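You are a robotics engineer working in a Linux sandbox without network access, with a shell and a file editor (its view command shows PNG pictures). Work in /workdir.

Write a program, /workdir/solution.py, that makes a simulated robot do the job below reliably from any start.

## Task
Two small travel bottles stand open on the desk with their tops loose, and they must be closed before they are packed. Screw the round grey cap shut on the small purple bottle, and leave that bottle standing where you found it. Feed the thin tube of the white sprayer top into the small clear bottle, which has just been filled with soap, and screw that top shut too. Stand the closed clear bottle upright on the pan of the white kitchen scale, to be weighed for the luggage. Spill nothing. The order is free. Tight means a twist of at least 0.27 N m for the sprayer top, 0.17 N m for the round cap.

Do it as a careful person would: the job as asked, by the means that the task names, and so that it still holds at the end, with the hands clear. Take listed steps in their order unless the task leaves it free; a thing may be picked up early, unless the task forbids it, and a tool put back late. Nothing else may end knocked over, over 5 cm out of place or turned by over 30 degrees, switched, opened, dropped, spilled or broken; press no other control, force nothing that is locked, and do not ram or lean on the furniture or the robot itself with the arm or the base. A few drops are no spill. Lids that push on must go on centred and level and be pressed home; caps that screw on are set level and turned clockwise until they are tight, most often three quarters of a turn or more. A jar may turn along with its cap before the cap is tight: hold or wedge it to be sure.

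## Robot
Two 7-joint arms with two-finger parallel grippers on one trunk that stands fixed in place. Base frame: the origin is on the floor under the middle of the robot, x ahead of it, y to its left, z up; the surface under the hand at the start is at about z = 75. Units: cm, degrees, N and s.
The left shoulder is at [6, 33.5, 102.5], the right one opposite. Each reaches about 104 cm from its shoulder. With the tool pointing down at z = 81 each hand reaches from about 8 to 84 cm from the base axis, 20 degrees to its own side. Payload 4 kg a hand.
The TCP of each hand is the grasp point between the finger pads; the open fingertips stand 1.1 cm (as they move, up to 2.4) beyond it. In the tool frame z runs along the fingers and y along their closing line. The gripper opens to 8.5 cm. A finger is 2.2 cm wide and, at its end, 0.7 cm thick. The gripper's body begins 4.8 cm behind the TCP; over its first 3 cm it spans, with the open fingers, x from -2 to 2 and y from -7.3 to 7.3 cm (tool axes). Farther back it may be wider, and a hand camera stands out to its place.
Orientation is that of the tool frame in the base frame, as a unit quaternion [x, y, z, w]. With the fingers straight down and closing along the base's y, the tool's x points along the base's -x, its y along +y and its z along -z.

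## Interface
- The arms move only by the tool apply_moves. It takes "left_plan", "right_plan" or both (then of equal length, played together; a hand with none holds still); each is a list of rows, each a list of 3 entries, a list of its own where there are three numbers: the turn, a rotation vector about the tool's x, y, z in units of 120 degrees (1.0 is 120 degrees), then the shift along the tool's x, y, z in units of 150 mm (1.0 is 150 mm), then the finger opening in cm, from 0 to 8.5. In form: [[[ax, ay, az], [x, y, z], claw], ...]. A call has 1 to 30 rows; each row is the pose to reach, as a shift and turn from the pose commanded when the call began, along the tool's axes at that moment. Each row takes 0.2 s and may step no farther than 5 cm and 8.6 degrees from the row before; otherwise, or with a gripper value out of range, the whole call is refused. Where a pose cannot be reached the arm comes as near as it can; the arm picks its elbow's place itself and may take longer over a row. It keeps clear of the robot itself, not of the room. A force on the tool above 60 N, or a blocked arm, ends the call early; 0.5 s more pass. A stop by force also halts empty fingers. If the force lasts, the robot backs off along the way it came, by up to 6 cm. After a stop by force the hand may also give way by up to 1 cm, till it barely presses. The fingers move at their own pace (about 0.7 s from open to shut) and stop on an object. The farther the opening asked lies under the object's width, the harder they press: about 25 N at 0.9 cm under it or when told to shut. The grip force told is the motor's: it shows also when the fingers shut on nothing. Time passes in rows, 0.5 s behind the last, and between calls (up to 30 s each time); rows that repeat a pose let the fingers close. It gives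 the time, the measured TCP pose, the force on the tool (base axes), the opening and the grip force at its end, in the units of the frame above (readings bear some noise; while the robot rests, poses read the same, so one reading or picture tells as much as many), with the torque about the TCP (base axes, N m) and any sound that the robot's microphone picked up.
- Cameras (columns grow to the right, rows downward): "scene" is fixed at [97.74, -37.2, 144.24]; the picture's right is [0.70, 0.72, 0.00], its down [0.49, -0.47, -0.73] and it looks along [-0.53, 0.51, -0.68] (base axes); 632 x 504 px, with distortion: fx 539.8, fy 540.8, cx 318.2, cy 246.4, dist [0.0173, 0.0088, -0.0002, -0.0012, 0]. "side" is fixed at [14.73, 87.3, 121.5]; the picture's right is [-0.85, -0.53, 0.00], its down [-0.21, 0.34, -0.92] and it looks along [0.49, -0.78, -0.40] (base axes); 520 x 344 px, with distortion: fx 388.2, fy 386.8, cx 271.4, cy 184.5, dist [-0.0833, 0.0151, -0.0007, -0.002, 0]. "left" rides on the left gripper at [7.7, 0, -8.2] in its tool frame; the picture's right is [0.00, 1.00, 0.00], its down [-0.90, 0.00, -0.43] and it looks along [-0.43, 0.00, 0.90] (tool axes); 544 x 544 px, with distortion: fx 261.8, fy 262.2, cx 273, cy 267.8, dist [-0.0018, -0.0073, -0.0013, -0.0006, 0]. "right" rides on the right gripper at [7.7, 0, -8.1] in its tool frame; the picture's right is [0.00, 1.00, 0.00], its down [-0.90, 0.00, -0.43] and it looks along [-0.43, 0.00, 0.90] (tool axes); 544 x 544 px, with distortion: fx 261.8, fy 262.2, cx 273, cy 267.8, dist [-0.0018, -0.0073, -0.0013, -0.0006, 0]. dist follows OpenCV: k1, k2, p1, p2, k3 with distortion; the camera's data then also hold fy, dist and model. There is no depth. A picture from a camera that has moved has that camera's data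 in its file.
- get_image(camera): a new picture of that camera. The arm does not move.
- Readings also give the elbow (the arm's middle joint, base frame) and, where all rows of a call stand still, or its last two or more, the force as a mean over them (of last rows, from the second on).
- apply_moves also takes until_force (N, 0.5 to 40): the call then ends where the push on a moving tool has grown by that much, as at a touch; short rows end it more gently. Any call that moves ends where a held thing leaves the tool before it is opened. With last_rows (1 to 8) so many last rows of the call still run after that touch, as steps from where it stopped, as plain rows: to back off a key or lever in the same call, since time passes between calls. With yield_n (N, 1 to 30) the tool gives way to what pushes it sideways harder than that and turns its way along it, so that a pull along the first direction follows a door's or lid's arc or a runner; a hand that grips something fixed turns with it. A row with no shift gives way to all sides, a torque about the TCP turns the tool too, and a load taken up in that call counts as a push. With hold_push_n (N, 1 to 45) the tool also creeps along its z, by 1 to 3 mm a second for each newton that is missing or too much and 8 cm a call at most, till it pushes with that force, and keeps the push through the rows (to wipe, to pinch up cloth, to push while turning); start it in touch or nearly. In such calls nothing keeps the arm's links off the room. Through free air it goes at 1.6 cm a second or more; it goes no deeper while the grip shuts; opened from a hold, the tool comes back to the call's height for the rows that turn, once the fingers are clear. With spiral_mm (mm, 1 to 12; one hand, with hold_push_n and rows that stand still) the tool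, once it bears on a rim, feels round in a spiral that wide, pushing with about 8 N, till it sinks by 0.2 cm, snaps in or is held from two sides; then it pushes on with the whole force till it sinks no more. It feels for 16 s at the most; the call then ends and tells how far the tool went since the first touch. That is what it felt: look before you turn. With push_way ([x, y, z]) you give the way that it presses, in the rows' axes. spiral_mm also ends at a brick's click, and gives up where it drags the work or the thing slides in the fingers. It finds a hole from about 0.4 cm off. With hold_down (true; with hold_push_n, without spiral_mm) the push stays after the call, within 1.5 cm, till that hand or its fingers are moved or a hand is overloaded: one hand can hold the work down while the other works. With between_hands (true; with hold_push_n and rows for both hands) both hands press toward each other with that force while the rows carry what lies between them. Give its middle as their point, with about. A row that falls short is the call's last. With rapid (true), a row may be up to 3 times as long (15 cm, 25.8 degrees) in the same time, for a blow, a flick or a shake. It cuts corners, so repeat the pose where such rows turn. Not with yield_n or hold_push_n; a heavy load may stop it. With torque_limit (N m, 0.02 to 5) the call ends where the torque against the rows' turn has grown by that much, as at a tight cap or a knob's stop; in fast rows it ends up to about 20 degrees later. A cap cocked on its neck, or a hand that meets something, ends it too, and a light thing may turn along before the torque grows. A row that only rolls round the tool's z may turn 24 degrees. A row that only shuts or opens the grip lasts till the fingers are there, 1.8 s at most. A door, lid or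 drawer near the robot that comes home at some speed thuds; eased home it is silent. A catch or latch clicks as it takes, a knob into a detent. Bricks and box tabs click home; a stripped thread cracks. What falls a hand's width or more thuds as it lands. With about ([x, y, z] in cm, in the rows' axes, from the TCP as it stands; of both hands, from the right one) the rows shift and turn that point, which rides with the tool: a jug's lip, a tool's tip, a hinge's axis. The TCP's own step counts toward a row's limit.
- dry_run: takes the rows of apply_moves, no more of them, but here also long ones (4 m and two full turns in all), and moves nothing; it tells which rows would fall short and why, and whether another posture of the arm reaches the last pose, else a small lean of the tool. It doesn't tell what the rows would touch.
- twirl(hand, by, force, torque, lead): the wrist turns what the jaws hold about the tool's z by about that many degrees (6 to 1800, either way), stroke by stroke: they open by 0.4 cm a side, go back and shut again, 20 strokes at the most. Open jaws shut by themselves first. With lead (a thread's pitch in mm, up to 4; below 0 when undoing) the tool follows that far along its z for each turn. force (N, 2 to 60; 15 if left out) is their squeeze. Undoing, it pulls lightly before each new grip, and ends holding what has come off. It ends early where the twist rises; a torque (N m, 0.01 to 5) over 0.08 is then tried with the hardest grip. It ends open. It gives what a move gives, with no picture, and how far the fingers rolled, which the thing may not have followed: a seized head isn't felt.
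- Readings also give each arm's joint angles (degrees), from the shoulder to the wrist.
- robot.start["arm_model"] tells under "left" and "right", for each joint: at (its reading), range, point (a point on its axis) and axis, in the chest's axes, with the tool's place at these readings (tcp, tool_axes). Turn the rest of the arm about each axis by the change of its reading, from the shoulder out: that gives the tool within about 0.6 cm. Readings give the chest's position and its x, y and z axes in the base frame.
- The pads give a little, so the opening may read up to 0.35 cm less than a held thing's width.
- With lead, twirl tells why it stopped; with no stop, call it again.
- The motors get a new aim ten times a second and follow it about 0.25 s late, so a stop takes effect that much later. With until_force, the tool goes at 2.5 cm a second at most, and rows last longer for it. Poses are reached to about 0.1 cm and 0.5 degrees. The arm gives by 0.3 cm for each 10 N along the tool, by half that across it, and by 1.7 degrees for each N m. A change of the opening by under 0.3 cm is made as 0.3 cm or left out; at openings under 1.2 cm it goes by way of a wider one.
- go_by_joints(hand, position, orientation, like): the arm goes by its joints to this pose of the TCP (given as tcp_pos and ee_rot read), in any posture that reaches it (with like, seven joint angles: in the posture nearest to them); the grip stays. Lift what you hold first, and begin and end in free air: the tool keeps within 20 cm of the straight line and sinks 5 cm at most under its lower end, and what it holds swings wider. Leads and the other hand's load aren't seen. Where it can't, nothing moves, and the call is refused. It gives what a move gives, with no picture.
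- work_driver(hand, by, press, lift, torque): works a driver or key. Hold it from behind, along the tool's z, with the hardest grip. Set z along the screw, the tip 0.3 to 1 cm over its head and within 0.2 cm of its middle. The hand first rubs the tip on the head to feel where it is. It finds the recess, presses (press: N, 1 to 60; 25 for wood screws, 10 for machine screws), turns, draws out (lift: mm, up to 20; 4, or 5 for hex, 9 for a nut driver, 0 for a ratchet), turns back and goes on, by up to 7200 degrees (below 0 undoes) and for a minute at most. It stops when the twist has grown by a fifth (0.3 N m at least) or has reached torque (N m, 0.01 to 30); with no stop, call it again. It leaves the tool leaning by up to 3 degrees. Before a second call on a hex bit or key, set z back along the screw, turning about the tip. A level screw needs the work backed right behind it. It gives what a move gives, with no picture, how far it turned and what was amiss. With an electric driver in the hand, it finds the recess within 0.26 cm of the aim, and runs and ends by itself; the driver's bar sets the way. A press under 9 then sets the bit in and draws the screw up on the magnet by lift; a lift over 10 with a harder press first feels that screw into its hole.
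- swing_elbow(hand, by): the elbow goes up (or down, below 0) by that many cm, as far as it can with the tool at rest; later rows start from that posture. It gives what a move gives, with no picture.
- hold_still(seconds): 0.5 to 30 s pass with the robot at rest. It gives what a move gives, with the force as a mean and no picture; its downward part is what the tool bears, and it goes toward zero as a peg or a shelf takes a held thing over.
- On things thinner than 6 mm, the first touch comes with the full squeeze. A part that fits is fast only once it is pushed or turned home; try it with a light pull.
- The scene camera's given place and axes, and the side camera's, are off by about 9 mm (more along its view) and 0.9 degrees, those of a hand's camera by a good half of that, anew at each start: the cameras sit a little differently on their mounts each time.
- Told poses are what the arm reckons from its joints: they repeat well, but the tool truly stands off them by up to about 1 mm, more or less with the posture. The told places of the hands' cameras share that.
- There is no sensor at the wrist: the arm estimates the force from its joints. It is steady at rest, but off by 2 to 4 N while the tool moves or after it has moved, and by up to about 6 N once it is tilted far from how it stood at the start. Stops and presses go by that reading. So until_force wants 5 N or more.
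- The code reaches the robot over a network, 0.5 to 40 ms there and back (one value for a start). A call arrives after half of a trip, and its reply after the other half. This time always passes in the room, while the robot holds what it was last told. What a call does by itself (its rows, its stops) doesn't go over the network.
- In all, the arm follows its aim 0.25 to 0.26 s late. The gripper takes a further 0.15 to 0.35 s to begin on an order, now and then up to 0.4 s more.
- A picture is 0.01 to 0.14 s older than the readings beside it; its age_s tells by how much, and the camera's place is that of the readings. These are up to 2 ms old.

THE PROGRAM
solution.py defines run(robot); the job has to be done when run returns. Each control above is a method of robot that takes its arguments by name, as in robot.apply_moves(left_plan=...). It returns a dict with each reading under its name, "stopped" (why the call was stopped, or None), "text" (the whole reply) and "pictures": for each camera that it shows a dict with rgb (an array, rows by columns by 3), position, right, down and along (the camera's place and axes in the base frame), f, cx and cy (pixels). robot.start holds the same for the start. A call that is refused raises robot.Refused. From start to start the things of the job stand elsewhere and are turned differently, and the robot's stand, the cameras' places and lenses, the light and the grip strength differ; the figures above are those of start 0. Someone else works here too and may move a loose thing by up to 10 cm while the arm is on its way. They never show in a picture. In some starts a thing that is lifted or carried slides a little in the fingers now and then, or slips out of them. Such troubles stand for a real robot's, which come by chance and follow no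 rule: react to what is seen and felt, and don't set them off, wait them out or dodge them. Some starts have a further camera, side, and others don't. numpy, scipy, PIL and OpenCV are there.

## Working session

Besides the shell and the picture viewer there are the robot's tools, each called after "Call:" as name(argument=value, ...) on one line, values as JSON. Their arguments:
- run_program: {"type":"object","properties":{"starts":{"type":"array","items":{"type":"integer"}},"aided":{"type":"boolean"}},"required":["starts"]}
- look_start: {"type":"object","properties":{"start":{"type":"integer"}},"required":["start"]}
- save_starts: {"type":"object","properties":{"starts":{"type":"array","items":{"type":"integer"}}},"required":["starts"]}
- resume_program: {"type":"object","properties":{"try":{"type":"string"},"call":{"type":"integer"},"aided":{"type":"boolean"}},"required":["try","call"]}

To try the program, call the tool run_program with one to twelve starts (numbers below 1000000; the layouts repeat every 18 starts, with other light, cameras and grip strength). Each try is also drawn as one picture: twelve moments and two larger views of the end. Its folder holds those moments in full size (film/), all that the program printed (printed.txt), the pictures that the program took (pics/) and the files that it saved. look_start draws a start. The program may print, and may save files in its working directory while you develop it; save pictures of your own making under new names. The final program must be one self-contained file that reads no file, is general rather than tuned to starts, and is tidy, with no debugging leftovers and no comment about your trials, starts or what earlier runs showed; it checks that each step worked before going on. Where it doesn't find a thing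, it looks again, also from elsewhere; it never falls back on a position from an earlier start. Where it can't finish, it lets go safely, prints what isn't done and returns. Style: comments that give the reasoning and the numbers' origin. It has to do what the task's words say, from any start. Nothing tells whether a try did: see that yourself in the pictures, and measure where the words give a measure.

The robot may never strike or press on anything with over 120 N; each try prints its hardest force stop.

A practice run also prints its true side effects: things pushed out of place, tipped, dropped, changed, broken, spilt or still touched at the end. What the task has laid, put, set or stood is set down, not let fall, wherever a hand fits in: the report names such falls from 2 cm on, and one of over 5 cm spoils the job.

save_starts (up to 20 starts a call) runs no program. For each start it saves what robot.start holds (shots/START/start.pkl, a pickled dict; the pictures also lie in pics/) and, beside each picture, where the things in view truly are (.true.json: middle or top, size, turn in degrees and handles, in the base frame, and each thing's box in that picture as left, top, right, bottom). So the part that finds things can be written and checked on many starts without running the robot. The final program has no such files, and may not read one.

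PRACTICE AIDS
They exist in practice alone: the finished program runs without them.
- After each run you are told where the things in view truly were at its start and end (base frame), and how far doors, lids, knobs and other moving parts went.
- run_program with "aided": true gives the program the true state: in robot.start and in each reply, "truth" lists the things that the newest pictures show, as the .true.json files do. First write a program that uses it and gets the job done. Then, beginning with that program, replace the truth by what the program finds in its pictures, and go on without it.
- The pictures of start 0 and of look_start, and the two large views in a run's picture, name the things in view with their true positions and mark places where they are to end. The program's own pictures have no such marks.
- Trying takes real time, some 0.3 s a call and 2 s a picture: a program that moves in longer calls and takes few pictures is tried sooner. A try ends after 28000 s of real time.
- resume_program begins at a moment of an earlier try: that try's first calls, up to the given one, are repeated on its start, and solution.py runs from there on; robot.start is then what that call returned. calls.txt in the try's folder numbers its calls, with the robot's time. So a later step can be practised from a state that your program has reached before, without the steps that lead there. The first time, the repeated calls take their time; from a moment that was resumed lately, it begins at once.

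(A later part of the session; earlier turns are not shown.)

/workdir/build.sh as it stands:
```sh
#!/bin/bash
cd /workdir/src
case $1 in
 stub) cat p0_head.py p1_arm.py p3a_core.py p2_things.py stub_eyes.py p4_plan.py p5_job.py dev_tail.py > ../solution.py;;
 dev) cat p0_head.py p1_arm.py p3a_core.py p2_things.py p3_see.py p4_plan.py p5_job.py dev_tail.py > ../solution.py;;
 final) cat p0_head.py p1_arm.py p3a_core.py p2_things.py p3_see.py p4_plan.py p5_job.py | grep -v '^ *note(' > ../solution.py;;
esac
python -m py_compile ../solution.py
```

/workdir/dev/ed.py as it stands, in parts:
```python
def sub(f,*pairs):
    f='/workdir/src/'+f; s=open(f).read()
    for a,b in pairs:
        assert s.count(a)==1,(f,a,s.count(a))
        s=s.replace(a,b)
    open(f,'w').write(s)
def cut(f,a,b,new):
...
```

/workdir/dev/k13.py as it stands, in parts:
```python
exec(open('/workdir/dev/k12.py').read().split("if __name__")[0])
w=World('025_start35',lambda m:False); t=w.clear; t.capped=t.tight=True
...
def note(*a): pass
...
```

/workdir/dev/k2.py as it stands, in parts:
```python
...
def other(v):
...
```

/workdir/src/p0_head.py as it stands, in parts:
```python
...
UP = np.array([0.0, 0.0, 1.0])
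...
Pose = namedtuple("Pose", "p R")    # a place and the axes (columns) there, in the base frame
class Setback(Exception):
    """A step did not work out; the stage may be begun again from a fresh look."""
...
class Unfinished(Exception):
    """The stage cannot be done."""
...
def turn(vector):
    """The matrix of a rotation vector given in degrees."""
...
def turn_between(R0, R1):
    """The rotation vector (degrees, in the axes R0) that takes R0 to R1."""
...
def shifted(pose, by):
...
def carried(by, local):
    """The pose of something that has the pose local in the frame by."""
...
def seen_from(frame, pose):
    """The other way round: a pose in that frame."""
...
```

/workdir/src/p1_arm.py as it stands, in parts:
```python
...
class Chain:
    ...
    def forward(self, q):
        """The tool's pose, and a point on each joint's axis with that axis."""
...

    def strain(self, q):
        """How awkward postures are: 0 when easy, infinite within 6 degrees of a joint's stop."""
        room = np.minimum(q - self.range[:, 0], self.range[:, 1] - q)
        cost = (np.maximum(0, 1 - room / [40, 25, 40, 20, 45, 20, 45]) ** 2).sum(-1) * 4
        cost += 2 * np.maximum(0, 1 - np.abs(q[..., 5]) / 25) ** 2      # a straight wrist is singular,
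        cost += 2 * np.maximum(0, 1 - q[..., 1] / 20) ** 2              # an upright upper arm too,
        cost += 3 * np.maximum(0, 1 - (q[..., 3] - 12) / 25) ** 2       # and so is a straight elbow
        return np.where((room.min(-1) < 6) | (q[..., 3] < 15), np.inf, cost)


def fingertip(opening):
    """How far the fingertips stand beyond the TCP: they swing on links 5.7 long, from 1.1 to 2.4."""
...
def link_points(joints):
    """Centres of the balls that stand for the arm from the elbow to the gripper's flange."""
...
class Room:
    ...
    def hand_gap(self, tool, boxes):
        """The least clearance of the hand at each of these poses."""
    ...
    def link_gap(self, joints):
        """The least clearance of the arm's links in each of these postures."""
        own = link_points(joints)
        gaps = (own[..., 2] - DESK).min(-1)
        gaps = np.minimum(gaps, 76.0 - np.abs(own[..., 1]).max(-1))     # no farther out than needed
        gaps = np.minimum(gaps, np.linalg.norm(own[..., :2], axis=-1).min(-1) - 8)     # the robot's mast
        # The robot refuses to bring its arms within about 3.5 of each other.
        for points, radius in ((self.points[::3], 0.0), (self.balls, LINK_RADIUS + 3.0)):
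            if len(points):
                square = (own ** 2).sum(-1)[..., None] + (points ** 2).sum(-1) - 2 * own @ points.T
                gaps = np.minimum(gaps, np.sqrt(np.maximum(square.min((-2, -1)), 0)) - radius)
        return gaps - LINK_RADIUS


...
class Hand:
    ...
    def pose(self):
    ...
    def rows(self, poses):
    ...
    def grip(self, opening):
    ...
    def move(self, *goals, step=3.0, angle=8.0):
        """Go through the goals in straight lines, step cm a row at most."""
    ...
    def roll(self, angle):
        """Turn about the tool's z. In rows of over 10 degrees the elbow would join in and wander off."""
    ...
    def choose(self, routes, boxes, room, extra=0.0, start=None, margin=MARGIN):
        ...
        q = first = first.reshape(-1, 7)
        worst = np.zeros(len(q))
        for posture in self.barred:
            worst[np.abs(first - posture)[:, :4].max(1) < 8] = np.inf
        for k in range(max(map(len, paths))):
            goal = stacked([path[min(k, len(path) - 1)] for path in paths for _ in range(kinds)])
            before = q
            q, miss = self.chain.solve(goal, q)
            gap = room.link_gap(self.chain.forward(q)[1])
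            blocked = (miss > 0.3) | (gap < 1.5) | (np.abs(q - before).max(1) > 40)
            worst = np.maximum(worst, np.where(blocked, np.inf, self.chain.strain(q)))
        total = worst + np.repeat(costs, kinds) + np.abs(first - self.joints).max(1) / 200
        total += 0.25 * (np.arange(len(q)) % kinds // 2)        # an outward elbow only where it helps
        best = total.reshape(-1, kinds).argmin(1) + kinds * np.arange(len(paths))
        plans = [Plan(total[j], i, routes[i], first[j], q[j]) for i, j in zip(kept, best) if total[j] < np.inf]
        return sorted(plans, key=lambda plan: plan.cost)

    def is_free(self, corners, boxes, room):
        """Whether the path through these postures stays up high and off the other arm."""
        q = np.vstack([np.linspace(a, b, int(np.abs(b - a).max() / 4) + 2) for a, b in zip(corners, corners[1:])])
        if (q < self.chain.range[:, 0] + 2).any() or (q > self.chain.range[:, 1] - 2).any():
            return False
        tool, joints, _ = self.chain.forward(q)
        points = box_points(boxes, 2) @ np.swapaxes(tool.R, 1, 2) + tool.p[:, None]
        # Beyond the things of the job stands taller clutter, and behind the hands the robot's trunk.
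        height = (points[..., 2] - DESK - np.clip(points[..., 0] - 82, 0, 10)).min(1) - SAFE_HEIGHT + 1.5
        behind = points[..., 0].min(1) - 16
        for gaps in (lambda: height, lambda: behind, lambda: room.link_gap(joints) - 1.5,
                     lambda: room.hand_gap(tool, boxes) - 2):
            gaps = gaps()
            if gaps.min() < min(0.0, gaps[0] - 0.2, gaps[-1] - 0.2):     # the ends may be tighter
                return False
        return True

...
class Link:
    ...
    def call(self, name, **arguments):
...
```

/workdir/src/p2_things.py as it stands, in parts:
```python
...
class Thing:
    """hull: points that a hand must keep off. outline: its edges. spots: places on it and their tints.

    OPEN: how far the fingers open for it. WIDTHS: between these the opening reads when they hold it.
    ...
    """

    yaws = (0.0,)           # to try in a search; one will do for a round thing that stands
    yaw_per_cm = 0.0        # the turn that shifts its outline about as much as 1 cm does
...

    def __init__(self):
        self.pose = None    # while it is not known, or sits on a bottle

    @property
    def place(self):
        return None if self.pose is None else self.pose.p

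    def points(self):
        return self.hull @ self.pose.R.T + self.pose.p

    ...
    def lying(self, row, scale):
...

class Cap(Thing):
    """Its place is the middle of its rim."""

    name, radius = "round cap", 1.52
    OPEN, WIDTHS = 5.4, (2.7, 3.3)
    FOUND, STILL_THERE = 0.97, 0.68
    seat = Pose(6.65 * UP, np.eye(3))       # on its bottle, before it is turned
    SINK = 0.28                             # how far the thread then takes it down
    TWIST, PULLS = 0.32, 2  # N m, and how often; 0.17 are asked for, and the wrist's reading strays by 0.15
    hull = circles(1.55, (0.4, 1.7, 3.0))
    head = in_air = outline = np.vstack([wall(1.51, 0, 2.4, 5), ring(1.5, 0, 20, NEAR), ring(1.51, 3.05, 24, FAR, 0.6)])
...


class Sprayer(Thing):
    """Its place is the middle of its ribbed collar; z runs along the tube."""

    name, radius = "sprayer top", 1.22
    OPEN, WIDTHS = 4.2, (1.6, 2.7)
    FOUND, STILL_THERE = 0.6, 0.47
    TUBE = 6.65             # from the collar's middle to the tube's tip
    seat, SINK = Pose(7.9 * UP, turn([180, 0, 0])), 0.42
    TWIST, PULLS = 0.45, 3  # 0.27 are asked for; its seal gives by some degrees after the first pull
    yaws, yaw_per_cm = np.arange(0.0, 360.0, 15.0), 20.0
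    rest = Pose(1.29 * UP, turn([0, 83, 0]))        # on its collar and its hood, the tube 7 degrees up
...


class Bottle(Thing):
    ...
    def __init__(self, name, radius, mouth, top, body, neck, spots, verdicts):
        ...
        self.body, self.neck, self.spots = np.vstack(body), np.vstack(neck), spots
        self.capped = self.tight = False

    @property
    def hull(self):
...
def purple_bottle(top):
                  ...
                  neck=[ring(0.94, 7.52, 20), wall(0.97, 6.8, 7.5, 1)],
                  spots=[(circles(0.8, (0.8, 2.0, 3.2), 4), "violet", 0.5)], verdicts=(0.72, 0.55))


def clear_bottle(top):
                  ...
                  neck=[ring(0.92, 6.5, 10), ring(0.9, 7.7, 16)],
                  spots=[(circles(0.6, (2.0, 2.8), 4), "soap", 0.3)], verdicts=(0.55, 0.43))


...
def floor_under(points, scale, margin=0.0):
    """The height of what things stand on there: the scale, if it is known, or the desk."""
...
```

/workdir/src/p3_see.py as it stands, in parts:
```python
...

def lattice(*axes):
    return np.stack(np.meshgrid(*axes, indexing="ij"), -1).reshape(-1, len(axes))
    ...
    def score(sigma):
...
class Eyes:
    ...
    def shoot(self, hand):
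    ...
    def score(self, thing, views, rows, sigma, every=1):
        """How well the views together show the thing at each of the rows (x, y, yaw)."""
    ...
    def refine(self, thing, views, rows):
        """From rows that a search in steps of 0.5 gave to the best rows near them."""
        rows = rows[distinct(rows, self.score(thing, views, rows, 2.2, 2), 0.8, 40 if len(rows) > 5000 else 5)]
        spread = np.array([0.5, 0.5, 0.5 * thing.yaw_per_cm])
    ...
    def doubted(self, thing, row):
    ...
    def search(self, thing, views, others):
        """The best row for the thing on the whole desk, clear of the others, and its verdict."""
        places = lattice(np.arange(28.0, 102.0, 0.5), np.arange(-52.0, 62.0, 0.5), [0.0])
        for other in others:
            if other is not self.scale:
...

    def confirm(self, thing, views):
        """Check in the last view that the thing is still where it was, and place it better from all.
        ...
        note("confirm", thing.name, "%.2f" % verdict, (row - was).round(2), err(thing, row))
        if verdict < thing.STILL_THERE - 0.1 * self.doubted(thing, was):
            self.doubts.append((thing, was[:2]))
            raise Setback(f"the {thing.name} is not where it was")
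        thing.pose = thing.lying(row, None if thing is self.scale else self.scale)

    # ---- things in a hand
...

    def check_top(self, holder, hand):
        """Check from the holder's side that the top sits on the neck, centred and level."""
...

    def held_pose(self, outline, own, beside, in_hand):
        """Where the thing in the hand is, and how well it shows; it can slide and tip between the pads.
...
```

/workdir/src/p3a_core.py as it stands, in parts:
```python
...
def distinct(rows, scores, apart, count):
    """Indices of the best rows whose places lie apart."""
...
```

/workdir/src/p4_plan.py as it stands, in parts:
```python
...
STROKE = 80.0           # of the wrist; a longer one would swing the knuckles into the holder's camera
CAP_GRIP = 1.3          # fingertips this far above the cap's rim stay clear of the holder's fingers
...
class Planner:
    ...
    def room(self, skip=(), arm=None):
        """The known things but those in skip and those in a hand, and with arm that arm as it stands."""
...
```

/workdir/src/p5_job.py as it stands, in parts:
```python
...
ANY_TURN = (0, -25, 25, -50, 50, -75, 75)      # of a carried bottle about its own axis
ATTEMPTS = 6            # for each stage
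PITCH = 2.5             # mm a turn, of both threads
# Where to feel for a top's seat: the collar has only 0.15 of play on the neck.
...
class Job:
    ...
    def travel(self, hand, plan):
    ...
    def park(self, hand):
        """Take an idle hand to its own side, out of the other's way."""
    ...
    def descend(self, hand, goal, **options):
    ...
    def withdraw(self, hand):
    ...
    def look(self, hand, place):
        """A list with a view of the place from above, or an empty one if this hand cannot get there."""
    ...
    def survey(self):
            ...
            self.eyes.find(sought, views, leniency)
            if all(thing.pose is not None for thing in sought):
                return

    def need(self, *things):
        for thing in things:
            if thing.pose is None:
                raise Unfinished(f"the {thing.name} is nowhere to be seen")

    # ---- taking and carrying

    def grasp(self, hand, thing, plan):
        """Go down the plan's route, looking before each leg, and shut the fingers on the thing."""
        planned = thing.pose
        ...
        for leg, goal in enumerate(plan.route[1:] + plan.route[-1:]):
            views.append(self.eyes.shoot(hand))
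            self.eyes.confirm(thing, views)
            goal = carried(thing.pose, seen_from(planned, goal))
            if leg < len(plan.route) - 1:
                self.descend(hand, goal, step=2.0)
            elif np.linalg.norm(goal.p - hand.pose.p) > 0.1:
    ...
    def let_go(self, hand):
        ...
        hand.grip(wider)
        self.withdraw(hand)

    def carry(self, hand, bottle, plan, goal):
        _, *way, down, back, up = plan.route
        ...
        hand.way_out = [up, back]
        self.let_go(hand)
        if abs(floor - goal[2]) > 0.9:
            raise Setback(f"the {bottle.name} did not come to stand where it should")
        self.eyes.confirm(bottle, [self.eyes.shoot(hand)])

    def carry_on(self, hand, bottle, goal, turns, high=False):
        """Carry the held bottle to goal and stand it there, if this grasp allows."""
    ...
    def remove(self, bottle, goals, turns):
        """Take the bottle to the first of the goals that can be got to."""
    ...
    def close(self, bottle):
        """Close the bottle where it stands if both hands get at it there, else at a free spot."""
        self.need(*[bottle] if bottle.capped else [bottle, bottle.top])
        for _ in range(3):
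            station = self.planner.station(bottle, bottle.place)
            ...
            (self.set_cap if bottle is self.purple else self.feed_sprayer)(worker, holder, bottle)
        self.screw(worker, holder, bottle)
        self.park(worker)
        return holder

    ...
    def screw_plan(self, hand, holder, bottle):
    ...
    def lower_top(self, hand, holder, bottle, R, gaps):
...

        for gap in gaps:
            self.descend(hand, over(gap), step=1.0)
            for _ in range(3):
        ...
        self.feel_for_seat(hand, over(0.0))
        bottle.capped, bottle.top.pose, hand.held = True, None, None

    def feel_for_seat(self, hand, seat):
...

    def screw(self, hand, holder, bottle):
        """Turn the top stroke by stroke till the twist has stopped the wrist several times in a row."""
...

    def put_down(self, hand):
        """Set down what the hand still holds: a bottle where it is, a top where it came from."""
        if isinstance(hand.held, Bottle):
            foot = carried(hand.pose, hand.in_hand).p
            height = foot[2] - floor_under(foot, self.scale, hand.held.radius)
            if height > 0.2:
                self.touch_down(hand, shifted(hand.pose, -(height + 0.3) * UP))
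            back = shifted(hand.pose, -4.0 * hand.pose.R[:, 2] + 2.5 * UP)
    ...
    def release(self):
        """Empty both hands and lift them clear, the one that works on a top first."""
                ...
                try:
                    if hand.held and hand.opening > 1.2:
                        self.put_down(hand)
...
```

```bash
cd /workdir; cp -r src src_old_v2; cat dev/ed.py; cat > /tmp/e1.py <<'E'
import sys; sys.path.insert(0,'/workdir/dev'); from ed import *
import os; os.chdir('/workdir/src')
sub('p1_arm.py',
('''    def strain(self, q):''','''    def trunk_gap(self, joints):
        """How much farther the links keep off the robot's mast, its other shoulder and the beam between
        the shoulders than they must; nearer than that, the robot refuses the move."""
        x, y, z = np.moveaxis(link_points(joints), -1, 0)
        ahead, aside, height = self.shoulder
        return np.min([np.hypot(x, y) - 14.3, np.hypot(x - ahead, y + aside) - 12, np.hypot(x - ahead, z - height) - 9],
                      axis=(0, -1))

    def strain(self, q):'''),
('''        gaps = np.minimum(gaps, np.linalg.norm(own[..., :2], axis=-1).min(-1) - 8)     # the robot's mast
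''',''),
('''            gap = room.link_gap(self.chain.forward(q)[1])
            blocked = (miss > 0.3) | (gap < 1.5) | (np.abs(q - before).max(1) > 40)
''','''            joints = self.chain.forward(q)[1]
            blocked = ((miss > 0.3) | (np.abs(q - before).max(1) > 40)
                       | (room.link_gap(joints) < 1.5) | (self.chain.trunk_gap(joints) < 0))
'''),
('''        for gaps in (lambda: height, lambda: behind, lambda: room.link_gap(joints) - 1.5,
                     lambda: room.hand_gap(tool, boxes) - 2):''','''        for gaps in (lambda: height, lambda: behind, lambda: self.chain.trunk_gap(joints),
                     lambda: room.link_gap(joints) - 1.5, lambda: room.hand_gap(tool, boxes) - 2):'''))
sub('p2_things.py',
('''    yaws = (0.0,)           # to try''','''    REACH = 96.0            # from the robot's axis: farther out no hand could take it
    yaws = (0.0,)           # to try'''),
('''        self.pose = None    # while it is not known, or sits on a bottle
''','''        self.pose = None    # while it is not known, or sits on a bottle
        self.circle = (np.zeros(2), self.REACH)     # where to search for it

    def forget(self, within=None):
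        """Give up its pose; it will be sought within that distance of it, or else anywhere in reach."""
        self.circle = (self.row(self.pose)[:2], within) if within else (np.zeros(2), self.REACH)
        self.pose = None
'''),
('''class Cap(Thing):
    """Its place is the middle of its rim."""
''','''class Top(Thing):
    """seat: its pose on its bottle before it is turned. THREAD, SINK: how far it then turns and sinks.

    It is tight once the twist has reached TWIST (N m) at PULLS strokes in a row. The wrist's reading
    strays, so that is 0.15 or more over the twist that the task asks for.
    """

    REACH = 88.0            # it is taken from above


class Cap(Top):
    """Its place is the middle of its rim."""
'''),
('''    FOUND, STILL_THERE = 0.97, 0.68
    seat = Pose(6.65 * UP, np.eye(3))       # on its bottle, before it is turned
    SINK = 0.28                             # how far the thread then takes it down
    TWIST, PULLS = 0.32, 2  # N m, and how often; 0.17 are asked for, and the wrist's reading strays by 0.15
''','''    FOUND, STILL_THERE = 1.1, 0.62
    seat, THREAD, SINK = Pose(6.65 * UP, np.eye(3)), 350.0, 0.28
    TWIST, PULLS = 0.32, 2
'''),
('class Sprayer(Thing):','class Sprayer(Top):'),
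('FOUND, STILL_THERE = 0.6, 0.47','FOUND, STILL_THERE = 0.7, 0.47'),
('''    seat, SINK = Pose(7.9 * UP, turn([180, 0, 0])), 0.42
    TWIST, PULLS = 0.45, 3  # 0.27 are asked for; its seal gives by some degrees after the first pull
''','''    seat, THREAD, SINK = Pose(7.9 * UP, turn([180, 0, 0])), 530.0, 0.42
    TWIST, PULLS = 0.45, 3  # its seal gives by some degrees after the first pull
'''),
('''        self.capped = self.tight = False
''','''        self.capped = self.tight = False
        self.turned = None  # how far its top has been turned, from when that was brought over it
'''),
('verdicts=(0.72, 0.55)','verdicts=(0.85, 0.55)'),
('verdicts=(0.55, 0.43)','verdicts=(0.63, 0.43)'))
cut('p3_see.py','    def check_top(','    def held_pose(','')
sub('p3_see.py',
('''rows = rows[distinct(rows, self.score(thing, views, rows, 2.2, 2), 0.8, 40 if len(rows) > 5000 else 5)]''',
 '''rows = rows[distinct(rows, self.score(thing, views, rows, 2.2, 2), 1.0, 5 + len(rows) // 120)]'''),
('''        """The best row for the thing on the whole desk, clear of the others, and its verdict."""
        places = lattice(np.arange(28.0, 102.0, 0.5), np.arange(-52.0, 62.0, 0.5), [0.0])
''','''        """The best row for the thing in its circle, clear of the others, and its verdict."""
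        places = lattice(np.arange(28.0, 102.0, 0.5), np.arange(-52.0, 62.0, 0.5), [0.0])
        places = places[np.linalg.norm(places[:, :2] - thing.circle[0], axis=1) < thing.circle[1]]
'''),
('''        for thing in things:
            thing.pose = None
        for thing in things:
            row, verdict = self.search(thing, views, [other for other in things if other.pose is not None])
            if verdict > thing.FOUND * leniency:
''','''        for thing in things:
            if thing.pose is not None:
                thing.forget(NEARBY)
        for thing in things:
            row, verdict = self.search(thing, views, [other for other in things if other.pose is not None])
            # In a small circle little else looks like it, so less proof will do.
            if verdict > thing.FOUND * leniency * (0.75 if thing.circle[1] <= NEARBY else 1.0):
'''),
('''    def confirm(self, thing, views):''','''    def confirm(self, thing, views, insist=True):'''),
('''        if verdict < thing.STILL_THERE - 0.1 * self.doubted(thing, was):
            self.doubts.append((thing, was[:2]))
            raise Setback(f"the {thing.name} is not where it was")
        thing.pose = thing.lying(row, None if thing is self.scale else self.scale)
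''','''        if verdict > thing.STILL_THERE - 0.1 * self.doubted(thing, was):
            thing.pose = thing.lying(row, None if thing is self.scale else self.scale)
        elif insist:
            self.doubts.append((thing, was[:2]))
            raise Setback(f"the {thing.name} is not where it was")
'''),
('''def lattice(*axes):''','''NEARBY = 14.0           # how far from its last place a thing is sought: someone may move it by 10


def lattice(*axes):'''))
sub('p5_job.py',
('''            if all(thing.pose is not None for thing in sought):
                return
''','''            missing = [thing for thing in sought if thing.pose is None]
            if not missing:
                return
            for thing in missing:
                if isinstance(thing, Top):      # it may have rolled
                    thing.forget()

    def look_over(self, *things):
        """See from above, with the nearer of the free hands, that the things are still where they were."""
        place = things[0].place
        for hand in sorted(self.hands, key=lambda hand: np.linalg.norm(hand.pose.p - place)):
            views = [] if hand.held else self.look(hand, place)
            if views:
                for thing in things:
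                    self.eyes.confirm(thing, views)
                return
'''),
('''            views.append(self.eyes.shoot(hand))
            self.eyes.confirm(thing, views)
            goal = carried(thing.pose, seen_from(planned, goal))
            if leg < len(plan.route) - 1:
''','''            arrived = leg == len(plan.route) - 1
            views.append(self.eyes.shoot(hand))
            self.eyes.confirm(thing, views, insist=not arrived)     # from so near, a top hides its bottle
            goal = carried(thing.pose, seen_from(planned, goal))
            if not arrived:
'''),
('''    def carry(self, hand, bottle, plan, goal):''','''    def leave(self, hand):
        """Let go of a thing that has been set down, and see that it stays."""
        thing = hand.held
        self.let_go(hand)
        self.eyes.confirm(thing, [self.eyes.shoot(hand)])

    def carry(self, hand, bottle, plan, goal):'''),
('''        self.let_go(hand)
        if abs(floor - goal[2]) > 0.9:
            raise Setback(f"the {bottle.name} did not come to stand where it should")
        self.eyes.confirm(bottle, [self.eyes.shoot(hand)])
''','''        if abs(floor - goal[2]) > 0.9:
            self.let_go(hand)
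            raise Setback(f"the {bottle.name} did not come to stand where it should")
        self.leave(hand)
'''),
('''        self.need(*[bottle] if bottle.capped else [bottle, bottle.top])
''','''        if bottle.top.pose is None and bottle.turned is not None:
            bottle.capped = True        # a top that was lost over its bottle may well sit on it
        self.need(*[bottle] if bottle.capped else [bottle, bottle.top])
'''),
('''        self.screw(worker, holder, bottle)
        self.park(worker)
        return holder''','''        if not worker.way_out:
            self.reach_top(worker, holder, bottle)
        self.screw(worker, bottle)
        return holder'''),
('''        self.let_go(hand)
        self.eyes.confirm(bottle.top, [self.eyes.shoot(hand)])
''','''        self.leave(hand)
'''),
('''        for gap in gaps:
            self.descend''','''        bottle.turned = 0.0
        for gap in gaps:
            self.descend'''),
('''        bottle.capped, bottle.top.pose, hand.held = True, None, None
''','''        bottle.capped, hand.held = True, None
        bottle.top.forget()
'''),
('''        if isinstance(hand.held, Bottle):
            foot = carried(hand.pose, hand.in_hand).p
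            height = foot[2] - floor_under(foot, self.scale, hand.held.radius)
''','''        if isinstance(hand.held, Bottle):
            foot = carried(hand.pose, hand.in_hand).p
            height = foot[2] - floor_under(foot, self.scale, hand.held.radius)
            hand.held.pose = Pose(foot - height * UP, np.eye(3))
'''),
('''            if height > 0.2:
                self.touch_down''','''            if height > 0.2 and hand.opening > EMPTY:
                self.touch_down'''),
('''        else:
            self.withdraw(hand)
            self.travel(hand, hand.taken_by)''','''        elif hand.opening < EMPTY:
            hand.held.forget()
        else:
            self.withdraw(hand)
            self.travel(hand, hand.taken_by)'''),
('''                    if hand.held and hand.opening > 1.2:''','''                    if hand.held:'''),
('''PITCH = 2.5 ''','''EMPTY = 1.2             # fingers that have shut farther hold none of the things
PITCH = 2.5 '''))
cut('p5_job.py','    def screw(self, hand, holder, bottle):','    def put_down(','''    def reach_top(self, hand, holder, bottle):
        """Take the top that sits on the bottle from above; its width tells that it is there."""
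        top, plan = bottle.top, self.screw_plan(hand, holder, bottle)
        hand.grip(Cap.OPEN)
        self.travel(hand, plan)
        self.descend(hand, Pose(bottle.place + 12.5 * UP, plan.route[0].R))
        hand.asked = 2 * top.radius + 1.2
        # The fingertips go to the collar's lower rim, or to CAP_GRIP over the cap's.
        tips = top.seat.p[2] + (CAP_GRIP - 0.3 if top is self.cap else -0.7)
        hand.move(Pose(bottle.place + (tips + fingertip(2 * top.radius)) * UP, plan.route[0].R), step=1.0)
        hand.way_out = [shifted(hand.pose, 7.5 * UP)]
        if hand.grip(0) < 2 * top.radius - 0.35:       # the bare necks are 0.6 or more narrower
            bottle.capped, bottle.turned = False, None
            raise Setback(f"the {top.name} is not on its bottle")

    def stroke(self, hand, first, way, twist):
        """Turn the top by one stroke, on (way 1) or off (-1), and roll the open hand back to first.

        Gives how far the fingers turned, and whether the twist stopped them.
        """
        if way < 0:
            hand.roll(STROKE)
        reply = self.link.call("twirl", hand=hand.side, by=way * STROKE, force=15, torque=twist, lead=way * PITCH)
        hand.asked = hand.opening
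        back = turn_between(hand.pose.R, first.R)[2]
        if abs(back) > 20:
            hand.roll(back)
        return reply["fingers rolled"], bool(reply["stopped"])

    def screw(self, hand, bottle):
        """Turn the top stroke by stroke till the twist has stopped the wrist several times in a row."""
        top, first = bottle.top, hand.pose
        twist, firm = top.TWIST, 0
        for _ in range(18):
            rolled, stopped = self.stroke(hand, first, 1, twist)
            bottle.turned += rolled
            firm = 0 if not stopped else firm + 1 if rolled < 25 else 1
            note("stroke", bottle.turned, rolled, stopped, twist)
            if firm == top.PULLS:
                break
            # Past the thread's end it is the bottle that turns: a weak grip holds it to about 0.4 N m.
            if rolled >= 25 and bottle.turned > top.THREAD + STROKE:
                twist = max(twist - 0.04, 0.8 * top.TWIST)
        else:
            raise Setback(f"the {top.name} does not get tight")
        if bottle.turned < top.THREAD / 2:
            for _ in range(int(bottle.turned / STROKE) + 2):    # back off, so that it drops level
                self.stroke(hand, first, -1, 1.5 * twist)
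            bottle.turned = 0.0
            raise Setback(f"the {top.name} went on askew")
        bottle.tight = True
        self.withdraw(hand)

    # ---- the stages

    def close_purple(self):
        self.need(self.purple)
        if not self.purple.tight:
            self.leave(self.close(self.purple))
        if self.purple_home is not None:
            if np.linalg.norm(self.purple.place - self.purple_home) > 1:
                self.remove(self.purple, [self.purple_home], (0,))
            self.purple_home = None

    def close_clear(self):
        if not self.clear.tight:
            self.close(self.clear)

    def weigh(self):
        if not self.clear.tight:
            raise Unfinished("it is not closed")
        self.need(self.clear, self.scale)
        if np.linalg.norm(self.clear.place - self.scale.pan) > 3:
            self.look_over(self.scale)
            holder = next((hand for hand in self.hands if hand.held), None)
            if not holder or not self.carry_on(holder, self.clear, self.scale.pan, ANY_TURN):
                self.release()
                self.remove(self.clear, [self.scale.pan], ANY_TURN)
        self.look_over(self.scale, self.clear)

''')
E
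python /tmp/e1.py && ./build.sh dev && sed -n '/def put_down/,/def run(self)/p' src/p5_job.py; cat dev/tplan.py
```

```text
def sub(f,*pairs):
    f='/workdir/src/'+f; s=open(f).read()
    for a,b in pairs:
        assert s.count(a)==1,(f,a,s.count(a))
        s=s.replace(a,b)
    open(f,'w').write(s)
def cut(f,a,b,new):
    f='/workdir/src/'+f; s=open(f).read(); assert s.count(a)==1,(a,s.count(a)); i=s.index(a); j=s.index(b,i+1) if b else len(s)
    open(f,'w').write(s[:i]+new+s[j:])
    def put_down(self, hand):
        """Set down what the hand still holds: a bottle where it is, a top where it came from."""
        if isinstance(hand.held, Bottle):
            foot = carried(hand.pose, hand.in_hand).p
            height = foot[2] - floor_under(foot, self.scale, hand.held.radius)
            hand.held.pose = Pose(foot - height * UP, np.eye(3))
            if height > 0.2 and hand.opening > EMPTY:
                self.touch_down(hand, shifted(hand.pose, -(height + 0.3) * UP))
            back = shifted(hand.pose, -4.0 * hand.pose.R[:, 2] + 2.5 * UP)
            hand.way_out = hand.way_out or [lifted(back, hand_boxes(Bottle.OPEN)), back]
        elif hand.opening < EMPTY:
            hand.held.forget()
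        else:
            self.withdraw(hand)
            self.travel(hand, hand.taken_by)
            self.descend(hand, shifted(hand.taken_by.route[-1], 2.0 * UP))
            self.touch_down(hand, hand.taken_by.route[-1])

    def release(self):
        """Empty both hands and lift them clear, the one that works on a top first."""
        for hand in sorted(self.hands, key=lambda hand: isinstance(hand.held, Bottle)):
            for _ in range(3):
                try:
                    if hand.held:
                        self.put_down(hand)
                    if hand.held or hand.way_out:
                        self.let_go(hand)
                    if lifted(hand.pose, self.boxes(hand)).p[2] > hand.pose.p[2] + 1.5:
                        hand.move(lifted(hand.pose, self.boxes(hand)))
                    break
                except Setback as trouble:
                    print("While letting go:", trouble)

    def run(self):
import pickle,numpy as np,time,json,sys
exec(''.join(open(f'/workdir/src/{f}.py').read() for f in('p0_head','p1_arm','p3a_core','p2_things','stub_eyes','p4_plan','p5_job')))
def load(k):
    s=pickle.load(open(f'/workdir/shots/{k}/start.pkl','rb'))
    j=json.load(open(f'/workdir/shots/{k}/pics/000_scene.true.json')); j=j['things'] if isinstance(j,dict) else j
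    globals()['TRUTH']={t['name']:t for t in j}
    class R: start=s
    job=Job(R); job.eyes.find(job.things,[])
    return job
def desc(st):
    if not st: return None
    R=st.hold.route[-1].R
    return '%.1f %s az%.0f p%.0f'%(st.cost,st.holder.side,azimuth_of(R[:,2]),-np.degrees(np.arcsin(R[2,2])))
if __name__=='__main__':
  for k in map(int,sys.argv[1:]):
    j=load(k); P,pu,cl,cap,sp,sc=j.planner,j.purple,j.clear,j.cap,j.sprayer,j.scale; t=time.time()
    st=P.station(pu,pu.place); out=[k,'purple',desc(st),'%.1fs'%(time.time()-t)]; t=time.time()
    P.on_desk+=[cap.place,pu.place]; cap.pose=None; pu.capped=True
    st=P.station(cl,cl.place); out+=['| clear',desc(st)]
    if not st:
        spots=P.work_spots(cl)
        if not spots:
            h,take,lay,pose=P.relay(cl); P.on_desk+=[sp.place]; sp.pose=pose; out+=['RELAY',h.side,take.index,sp.row(pose).round()]; spots=P.work_spots(cl)
        out+=[len(spots),'%.1fs'%(time.time()-t)]; t=time.time()
        for spot in spots:
            r=P.removal(cl,spot,ANY_TURN,False)
            if r:
                R=r[1].route[-1].R; P.on_desk+=[cl.place]
                out+=[spot[:2],r[0].side,'az%.0f p%.0f'%(azimuth_of(R[:,2]),-np.degrees(np.arcsin(R[2,2])))]; cl.pose=Pose(spot,np.eye(3)); break
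        out+=['%.1fs'%(time.time()-t)]; t=time.time()
        st=P.station(cl,cl.place); out+=[desc(st)]
    if st:
        P.on_desk+=[sp.place]; sp.pose=None; cl.capped=True
        c=P.carries(st.holder,cl,st.hold.route[-1],st.hold.last,sc.pan,ANY_TURN,P.room(skip=[cl]))
        out+=['| scale',c and '%.1f h%.1f'%(c[0].cost,c[0].route[1].p[2]-c[0].route[0].p[2]),'%.1fs'%(time.time()-t)]
        if not c: r=P.removal(cl,sc.pan,ANY_TURN,False); out+=[r and r[0].side]
    print(*out,flush=True)
```

```bash
cd /workdir; grep -h " tw " runs/0[12]*/log.txt | sed 's/.*F\[[^]]*\]//; s/fingers rolled.*//' | sort | uniq -c; cat > /tmp/e2.py <<'E'
import sys; sys.path.insert(0,'/workdir/dev'); from ed import *
sub('p5_job.py',('''        self.screw(worker, bottle)
''','''        self.screw(worker, bottle)
        self.park(worker)
'''),('''        hand.asked = hand.opening
        back = turn_between''','''        hand.asked = hand.opening
        if reply["stopped"] and "twist" not in reply["stopped"]:
            raise Setback(f"the {hand.side} hand was stopped: {reply['stopped']}")
        back = turn_between'''))
E
python /tmp/e2.py; ./build.sh dev; cat src/stub_eyes.py | sed -n '/class Eyes/,$p' | head -20; (python dev/tplan.py 0 1 2 3 4 5 6 7 8 > /tmp/p1.txt 2>&1 & python dev/tplan.py 9 10 11 12 13 14 15 16 17 > /tmp/p2.txt 2>&1; wait); cat /tmp/p1.txt /tmp/p2.txt
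```

```text
    323   
    189  the twist at the wrist rose to the torque asked for 
class Eyes:
    def __init__(s,link,scale): s.link=link; s.scale=scale
    def shoot(s,hand): s.link.robot.get_image(camera=hand.side)
    def calibrate(s,hand,views): pass
    def get(s,thing):
        p,a=true_pose(TRUTH,thing)
        if thing.name=='kitchen scale': return Pose(p*[1,1,0]+DESK*UP,np.eye(3))
        P=thing.resting(np.array([[p[0],p[1],azimuth_of(a) if thing.name=='sprayer top' else 0]]),s.scale); return Pose(P.p[0],P.R[0])
    def find(s,things,views):
        for t in things: t.pose=s.get(t)
        return True
    def confirm(s,thing,views):
        p=s.get(thing)
        if np.linalg.norm(p.p-thing.place)>1.5: raise Setback(thing.name+' is not where it was')
        thing.pose=p
    def sight_stood(s,hand):
        s.shoot(hand); hand.held.pose=s.get(hand.held); hand.in_hand=seen_from(hand.pose,hand.held.pose)
    def sight_held(s,hand,holder=None):
        s.shoot(hand)
        if holder: s.shoot(holder)
0 purple 3.7 right az0 p22 1.5s | clear None 3 7.8s [52.  0.] right az0 p40 0.3s 7.2 left az10 p22 | scale 3.7 h2.8 2.8s
1 purple 3.7 right az-20 p22 1.5s | clear None 3 4.7s [60.  0.] right az-15 p40 0.3s 7.0 left az0 p22 | scale 3.0 h2.8 1.9s
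2 purple 3.5 left az50 p22 1.2s | clear None 3 4.1s [52. -8.] right az0 p40 0.2s 7.3 left az20 p22 | scale 3.7 h2.8 1.7s
3 purple 3.5 left az40 p22 1.1s | clear None 3 1.2s [ 56. -16.] left az15 p40 2.0s 7.0 left az30 p22 | scale [] 0.6s left
4 purple 4.3 left az-60 p22 2.1s | clear None 3 1.9s [ 48. -20.] left az-15 p40 2.0s 7.7 left az-30 p22 | scale 3.0 h2.8 0.8s
5 purple 3.4 left az-80 p22 1.6s | clear None 3 1.7s [ 56. -12.] right az30 p40 0.3s 7.1 left az-30 p22 | scale 2.8 h2.8 0.4s
6 purple 4.2 right az-40 p22 1.7s | clear None 3 4.5s [60. -4.] right az0 p40 0.3s 7.0 left az-10 p22 | scale 3.0 h2.8 1.8s
7 purple 3.6 left az40 p22 2.2s | clear None 3 4.5s [56.  0.] right az0 p40 0.3s 7.2 left az0 p22 | scale [] 1.7s right
8 purple 3.7 left az50 p22 2.8s | clear None 3 4.2s [60.  0.] right az15 p40 0.6s 7.1 left az10 p22 | scale 4.5 h2.8 1.2s
9 purple 4.0 left az10 p22 3.1s | clear None 3 4.3s [56. -4.] right az45 p40 2.2s 7.0 left az0 p22 | scale 3.0 h2.8 1.6s
10 purple 3.4 left az-20 p22 1.2s | clear None 3 4.1s [ 52. -12.] left az0 p40 0.3s 6.9 left az30 p22 | scale 2.6 h2.8 1.7s
11 purple 3.3 left az-10 p22 1.5s | clear None RELAY right 9 [ 68. -12.  60.] 2 4.4s [60. -8.] left az15 p40 0.3s 7.0 left az-10 p22 | scale 2.7 h2.8 0.8s
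12 purple 3.9 left az30 p22 2.1s | clear None 3 4.5s [48.  0.] left az15 p40 1.4s 7.8 left az30 p22 | scale 3.4 h2.8 1.5s
13 purple 5.3 right az0 p20 0.9s | clear None 3 6.0s [60.  0.] right az0 p40 0.2s 7.0 left az0 p22 | scale 4.0 h2.8 1.8s
14 purple 4.7 left az-70 p22 0.6s | clear None RELAY right 12 [ 68.  -8. -60.] 3 15.1s [ 52. -12.] right az30 p40 0.9s 6.7 left az0 p22 | scale 2.7 h2.8 3.0s
15 purple 6.0 right az10 p20 1.1s | clear None 3 3.8s [60. -8.] right az0 p40 0.3s 6.9 left az-10 p22 | scale 3.3 h2.8 1.2s
16 purple 4.1 right az40 p22 2.2s | clear None 3 4.8s [56.  0.] left az0 p40 0.3s 7.2 left az0 p22 | scale 3.3 h2.8 1.5s
17 purple 3.9 left az40 p22 1.7s | clear None 3 4.3s [56.  0.] right az0 p40 1.2s 7.2 left az0 p22 | scale 3.3 h2.8 1.5s
```

Call:
run_program(starts=[51,52,53,57,58,61,62,63,65,66,67,68], aided=true)

```text
start 51: the simulator could not run this start; take another

start 52: the simulator could not run this start; take another

start 53: the simulator could not run this start; take another

start 57: the simulator could not run this start; take another

start 58: the simulator could not run this start; take another

start 61: the program ran to its end; ended at 453 s after 186 calls; force stops 0; side effects: none; picture: runs/028_start61/film.png
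truly, at the start (base frame, cm): cooling lotion bottle middle [45.4, 11.0, 78.7], turned 105.0 degrees; travel spray bottle middle [78.2, -6.2, 78.9], turned 57.0 degrees; kitchen scale pan top [59.8, 38.1, 76.8], turned -90.0 degrees; kitchen scale tare button middle [49.4, 32.6, 76.9], slid to -0.0 (shut 0.0, open 0.2); round cap middle [52.0, -7.0, 76.5], turned -90.0 degrees; kitchen scale middle [58.0, 38.1, 75.9], turned -90.0 degrees; clear sprayer hood middle [66.5, -2.1, 76.1], turned -24.0 degrees; sprayer button middle [66.5, -2.2, 76.1], slid to -0.0 (shut 0.0, open 0.4); sprayer top middle [69.1, 1.7, 76.6], turned -24.0 degrees
truly, at the end (base frame, cm): cooling lotion bottle middle [45.2, 10.9, 78.7], turned 99.0 degrees; travel spray bottle middle [59.8, 37.8, 80.7], turned 62.0 degrees; kitchen scale pan top [59.8, 38.1, 76.8], turned -90.0 degrees; clear sprayer hood middle [59.8, 37.8, 86.1], turned -38.0 degrees; sprayer button middle [59.8, 37.8, 86.3], slid to -0.0 (shut 0.0, open 0.4); sprayer top middle [59.8, 37.8, 81.6], turned -38.0 degrees; kitchen scale tare button middle [49.4, 32.6, 76.9], slid to -0.0 (shut 0.0, open 0.2); kitchen scale middle [58.0, 38.1, 75.9], turned -90.0 degrees; round cap middle [45.2, 10.9, 82.9], turned -116.0 degrees; crumpled tissue middle [82.2, 31.9, 75.7], its own corners [[75.5, 33.2, 76.0], [80.8, 25.4, 75.8], [88.8, 29.9, 75.6], [85.3, 38.6, 75.5]], 74% lying open; tissue middle [80.8, 52.9, 75.4], its own corners [[76.0, 62.9, 75.0], [72.9, 44.3, 75.4], [78.8, 51.2, 76.1], [89.7, 60.4, 75.1]], 85% lying open; hair tie middle [88.5, 41.5, 75.2]; pocket tissue pack middle [76.8, 70.2, 76.1], turned 10.0 degrees
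truly, parts that move: kitchen scale tare button slides from 0 (shut) to 2 (open) mm: -0 at the start, -0 to -0 on the way, -0 at the end; sprayer button slides from 0 (shut) to 4 (open) mm: -0 at the start, -0 to -0 on the way, -0 at the end; right desk drawer slides from 0 (shut) to 350 (open) mm: 0 at the start, 0 to 0 on the way, 0 at the end; hand soap pump slides from 0 (shut) to 13 (open) mm: -0 at the start, -0 to -0 on the way, -0 at the end; laptop lid turns from 0 (shut) to 135 (open) degrees: -0 at the start, -0 to -0 on the way, -0 at the end

start 62: the program ran to its end; ended at 429 s after 171 calls; force stops 0; side effects: none; picture: runs/028_start62/film.png
truly, at the start (base frame, cm): cooling lotion bottle middle [49.2, 9.6, 78.7], turned 38.0 degrees; travel spray bottle middle [80.4, -0.2, 78.9], turned 158.0 degrees; kitchen scale pan top [60.7, 24.0, 76.8], turned -90.0 degrees; round cap middle [57.0, -12.0, 76.5], turned -90.0 degrees; kitchen scale tare button middle [50.3, 18.5, 76.9], slid to -0.0 (shut 0.0, open 0.2); kitchen scale middle [58.9, 24.0, 75.9], turned -90.0 degrees; clear sprayer hood middle [71.5, -7.1, 76.1], turned -24.0 degrees; sprayer button middle [71.5, -7.2, 76.1], slid to -0.0 (shut 0.0, open 0.4); sprayer top middle [74.1, -3.3, 76.6], turned -24.0 degrees
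truly, at the end (base frame, cm): cooling lotion bottle middle [49.1, 9.5, 78.7], turned 35.0 degrees; travel spray bottle middle [60.7, 23.9, 80.7], turned -132.0 degrees; kitchen scale pan top [60.7, 24.0, 76.8], turned -90.0 degrees; clear sprayer hood middle [60.7, 23.9, 86.1], turned 39.0 degrees; sprayer button middle [60.7, 23.9, 86.3], slid to -0.0 (shut 0.0, open 0.4); sprayer top middle [60.7, 23.9, 81.6], turned 39.0 degrees; kitchen scale tare button middle [50.3, 18.5, 76.9], slid to -0.0 (shut 0.0, open 0.2); round cap middle [49.1, 9.5, 82.9], turned -122.0 degrees; kitchen scale middle [58.9, 24.0, 75.9], turned -90.0 degrees; crumpled tissue middle [87.2, 26.9, 75.7], its own corners [[80.5, 28.2, 76.0], [85.8, 20.4, 75.8], [93.8, 24.9, 75.6], [90.3, 33.6, 75.5]], 74% lying open
truly, parts that move: kitchen scale tare button slides from 0 (shut) to 2 (open) mm: -0 at the start, -0 to -0 on the way, -0 at the end; sprayer button slides from 0 (shut) to 4 (open) mm: -0 at the start, -0 to -0 on the way, -0 at the end; right desk drawer slides from 0 (shut) to 350 (open) mm: 0 at the start, 0 to 0 on the way, 0 at the end; left desk drawer slides from 0 (shut) to 350 (open) mm: 0 at the start, 0 to 0 on the way, 0 at the end; laptop lid turns from 0 (shut) to 135 (open) degrees: -0 at the start, -0 to -0 on the way, -0 at the end; hand soap pump slides from 0 (shut) to 13 (open) mm: -0 at the start, -0 to -0 on the way, -0 at the end

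start 63: the simulator could not run this start; take another

start 65: the program ran to its end; ended at 452 s after 193 calls; force stops 0; side effects: none; picture: runs/028_start65/film.png
truly, at the start (base frame, cm): cooling lotion bottle middle [63.2, -29.3, 78.7], turned 14.0 degrees; travel spray bottle middle [80.6, 18.8, 78.9], turned 91.0 degrees; kitchen scale pan top [64.8, 10.1, 76.8], turned -90.0 degrees; kitchen scale tare button middle [54.4, 4.6, 76.9], slid to -0.0 (shut 0.0, open 0.2); round cap middle [57.0, -7.0, 76.5], turned -90.0 degrees; kitchen scale middle [63.0, 10.1, 75.9], turned -90.0 degrees
truly, at the end (base frame, cm): cooling lotion bottle middle [63.2, -29.4, 78.7], turned 14.0 degrees; travel spray bottle middle [64.6, 9.9, 80.7], turned 91.0 degrees; kitchen scale pan top [64.8, 10.1, 76.8], turned -90.0 degrees; kitchen scale tare button middle [54.4, 4.6, 76.9], slid to -0.0 (shut 0.0, open 0.2); clear sprayer hood middle [64.6, 9.9, 86.1], turned -47.0 degrees; sprayer button middle [64.6, 9.9, 86.3], slid to -0.0 (shut 0.0, open 0.4); sprayer top middle [64.6, 9.9, 81.6], turned -47.0 degrees; kitchen scale middle [63.0, 10.1, 75.9], turned -90.0 degrees; round cap middle [63.2, -29.4, 82.9], turned 180.0 degrees; right desk drawer middle [64.0, -0.3, 64.9], slid to 0.0 (shut 0.0, open 35.0)
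truly, parts that move: kitchen scale tare button slides from 0 (shut) to 2 (open) mm: -0 at the start, -0 to -0 on the way, -0 at the end; sprayer button slides from 0 (shut) to 4 (open) mm: -0 at the start, -0 to -0 on the way, -0 at the end; right desk drawer slides from 0 (shut) to 350 (open) mm: 0 at the start, 0 to 0 on the way, 0 at the end; hand soap pump slides from 0 (shut) to 13 (open) mm: -0 at the start, -0 to -0 on the way, -0 at the end; left desk drawer slides from 0 (shut) to 350 (open) mm: 0 at the start, 0 to 0 on the way, 0 at the end; laptop lid turns from 0 (shut) to 135 (open) degrees: -0 at the start, -0 to -0 on the way, -0 at the end

start 66: the program ran to its end; ended at 492 s after 187 calls; force stops 0; side effects: none; picture: runs/028_start66/film.png
truly, at the start (base frame, cm): cooling lotion bottle middle [51.9, 14.8, 78.7], turned 130.0 degrees; travel spray bottle middle [76.6, 5.4, 78.9], turned -104.0 degrees; kitchen scale pan top [44.7, 29.0, 76.8], turned -90.0 degrees; kitchen scale middle [42.9, 29.0, 75.9], turned -90.0 degrees; round cap middle [47.0, -7.0, 76.5], turned -90.0 degrees; kitchen scale tare button middle [34.3, 23.5, 76.9], slid to -0.0 (shut 0.0, open 0.2); clear sprayer hood middle [61.5, -2.1, 76.1], turned -24.0 degrees; sprayer button middle [61.5, -2.2, 76.1], slid to -0.0 (shut 0.0, open 0.4); sprayer top middle [64.1, 1.7, 76.6], turned -24.0 degrees; crumpled tissue middle [77.2, 31.9, 75.7], its own corners [[70.5, 33.2, 76.0], [75.8, 25.5, 75.8], [83.8, 29.9, 75.6], [80.3, 38.6, 75.5]], 74% lying open
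truly, at the end (base frame, cm): cooling lotion bottle middle [51.8, 14.8, 78.7], turned 126.0 degrees; travel spray bottle middle [44.5, 28.9, 80.7], turned -88.0 degrees; kitchen scale pan top [44.7, 29.0, 76.8], turned -90.0 degrees; clear sprayer hood middle [44.5, 28.9, 86.1], turned -6.0 degrees; sprayer button middle [44.5, 28.9, 86.3], slid to -0.0 (shut 0.0, open 0.4); sprayer top middle [44.5, 28.9, 81.6], turned -6.0 degrees; kitchen scale tare button middle [34.3, 23.5, 76.9], slid to -0.0 (shut 0.0, open 0.2); kitchen scale middle [42.9, 29.0, 75.9], turned -90.0 degrees; round cap middle [51.8, 14.8, 82.9], turned 166.0 degrees; right desk drawer middle [54.0, -0.3, 64.9], slid to 0.0 (shut 0.0, open 35.0); crumpled tissue middle [77.2, 31.9, 75.7], its own corners [[70.5, 33.2, 76.0], [75.8, 25.5, 75.8], [83.8, 29.9, 75.6], [80.3, 38.6, 75.5]], 74% lying open
truly, parts that move: kitchen scale tare button slides from 0 (shut) to 2 (open) mm: -0 at the start, -0 to -0 on the way, -0 at the end; sprayer button slides from 0 (shut) to 4 (open) mm: -0 at the start, -0 to -0 on the way, -0 at the end; hand soap pump slides from 0 (shut) to 13 (open) mm: -0 at the start, -0 to -0 on the way, -0 at the end; right desk drawer slides from 0 (shut) to 350 (open) mm: 0 at the start, 0 to 0 on the way, 0 at the end; laptop lid turns from 0 (shut) to 135 (open) degrees: -0 at the start, -0 to -0 on the way, -0 at the end

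start 67: the program ran to its end; ended at 450 s after 182 calls; force stops 0; side effects: none; picture: runs/028_start67/film.png
truly, at the start (base frame, cm): cooling lotion bottle middle [66.9, 28.1, 78.7], turned -141.0 degrees; travel spray bottle middle [78.9, -11.2, 78.9], turned -41.0 degrees; kitchen scale pan top [64.8, 40.4, 76.8], turned -90.0 degrees; kitchen scale tare button middle [54.4, 34.9, 76.9], slid to -0.0 (shut 0.0, open 0.2); round cap middle [57.0, -12.0, 76.5], turned -90.0 degrees; kitchen scale middle [63.0, 40.4, 75.9], turned -90.0 degrees; clear sprayer hood middle [71.5, -7.1, 76.1], turned -24.0 degrees; sprayer button middle [71.5, -7.2, 76.1], slid to -0.0 (shut 0.0, open 0.4); sprayer top middle [74.1, -3.3, 76.6], turned -24.0 degrees
truly, at the end (base frame, cm): cooling lotion bottle middle [66.8, 28.1, 78.7], turned -144.0 degrees; travel spray bottle middle [64.9, 40.3, 80.7], turned -62.0 degrees; kitchen scale pan top [64.8, 40.4, 76.8], turned -90.0 degrees; clear sprayer hood middle [64.9, 40.3, 86.1], turned -69.0 degrees; sprayer button middle [64.9, 40.3, 86.3], slid to -0.0 (shut 0.0, open 0.4); sprayer top middle [64.9, 40.3, 81.6], turned -69.0 degrees; kitchen scale tare button middle [54.4, 34.9, 76.9], slid to -0.0 (shut 0.0, open 0.2); kitchen scale middle [63.0, 40.4, 75.9], turned -90.0 degrees; round cap middle [66.8, 28.1, 82.9], turned 38.0 degrees; tissue middle [85.8, 47.9, 75.4], its own corners [[81.0, 57.9, 75.0], [77.9, 39.3, 75.4], [83.8, 46.2, 76.1], [94.7, 55.4, 75.1]], 85% lying open; crumpled tissue middle [87.2, 26.9, 75.7], its own corners [[80.5, 28.2, 76.0], [85.8, 20.4, 75.8], [93.8, 24.9, 75.6], [90.3, 33.6, 75.5]], 74% lying open; pocket tissue pack middle [81.8, 65.2, 76.1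], turned 10.0 degrees; hair tie middle [93.5, 36.5, 75.2]
truly, parts that move: kitchen scale tare button slides from 0 (shut) to 2 (open) mm: -0 at the start, -0 to -0 on the way, -0 at the end; sprayer button slides from 0 (shut) to 4 (open) mm: -0 at the start, -0 to -0 on the way, -0 at the end; right desk drawer slides from 0 (shut) to 350 (open) mm: 0 at the start, 0 to 0 on the way, 0 at the end; left desk drawer slides from 0 (shut) to 350 (open) mm: 0 at the start, 0 to 0 on the way, 0 at the end; laptop lid turns from 0 (shut) to 135 (open) degrees: -0 at the start, -0 to -0 on the way, -0 at the end; hand soap pump slides from 0 (shut) to 13 (open) mm: -0 at the start, -0 to -0 on the way, -0 at the end; lamp head turns from -30 (shut) to 45 (open) degrees: 0 at the start, 0 to 0 on the way, 0 at the end; lamp neck turns from -25 (shut) to 20 (open) degrees: 0 at the start, 0 to 0 on the way, 0 at the end

start 68: the simulator could not run this start; take another
```

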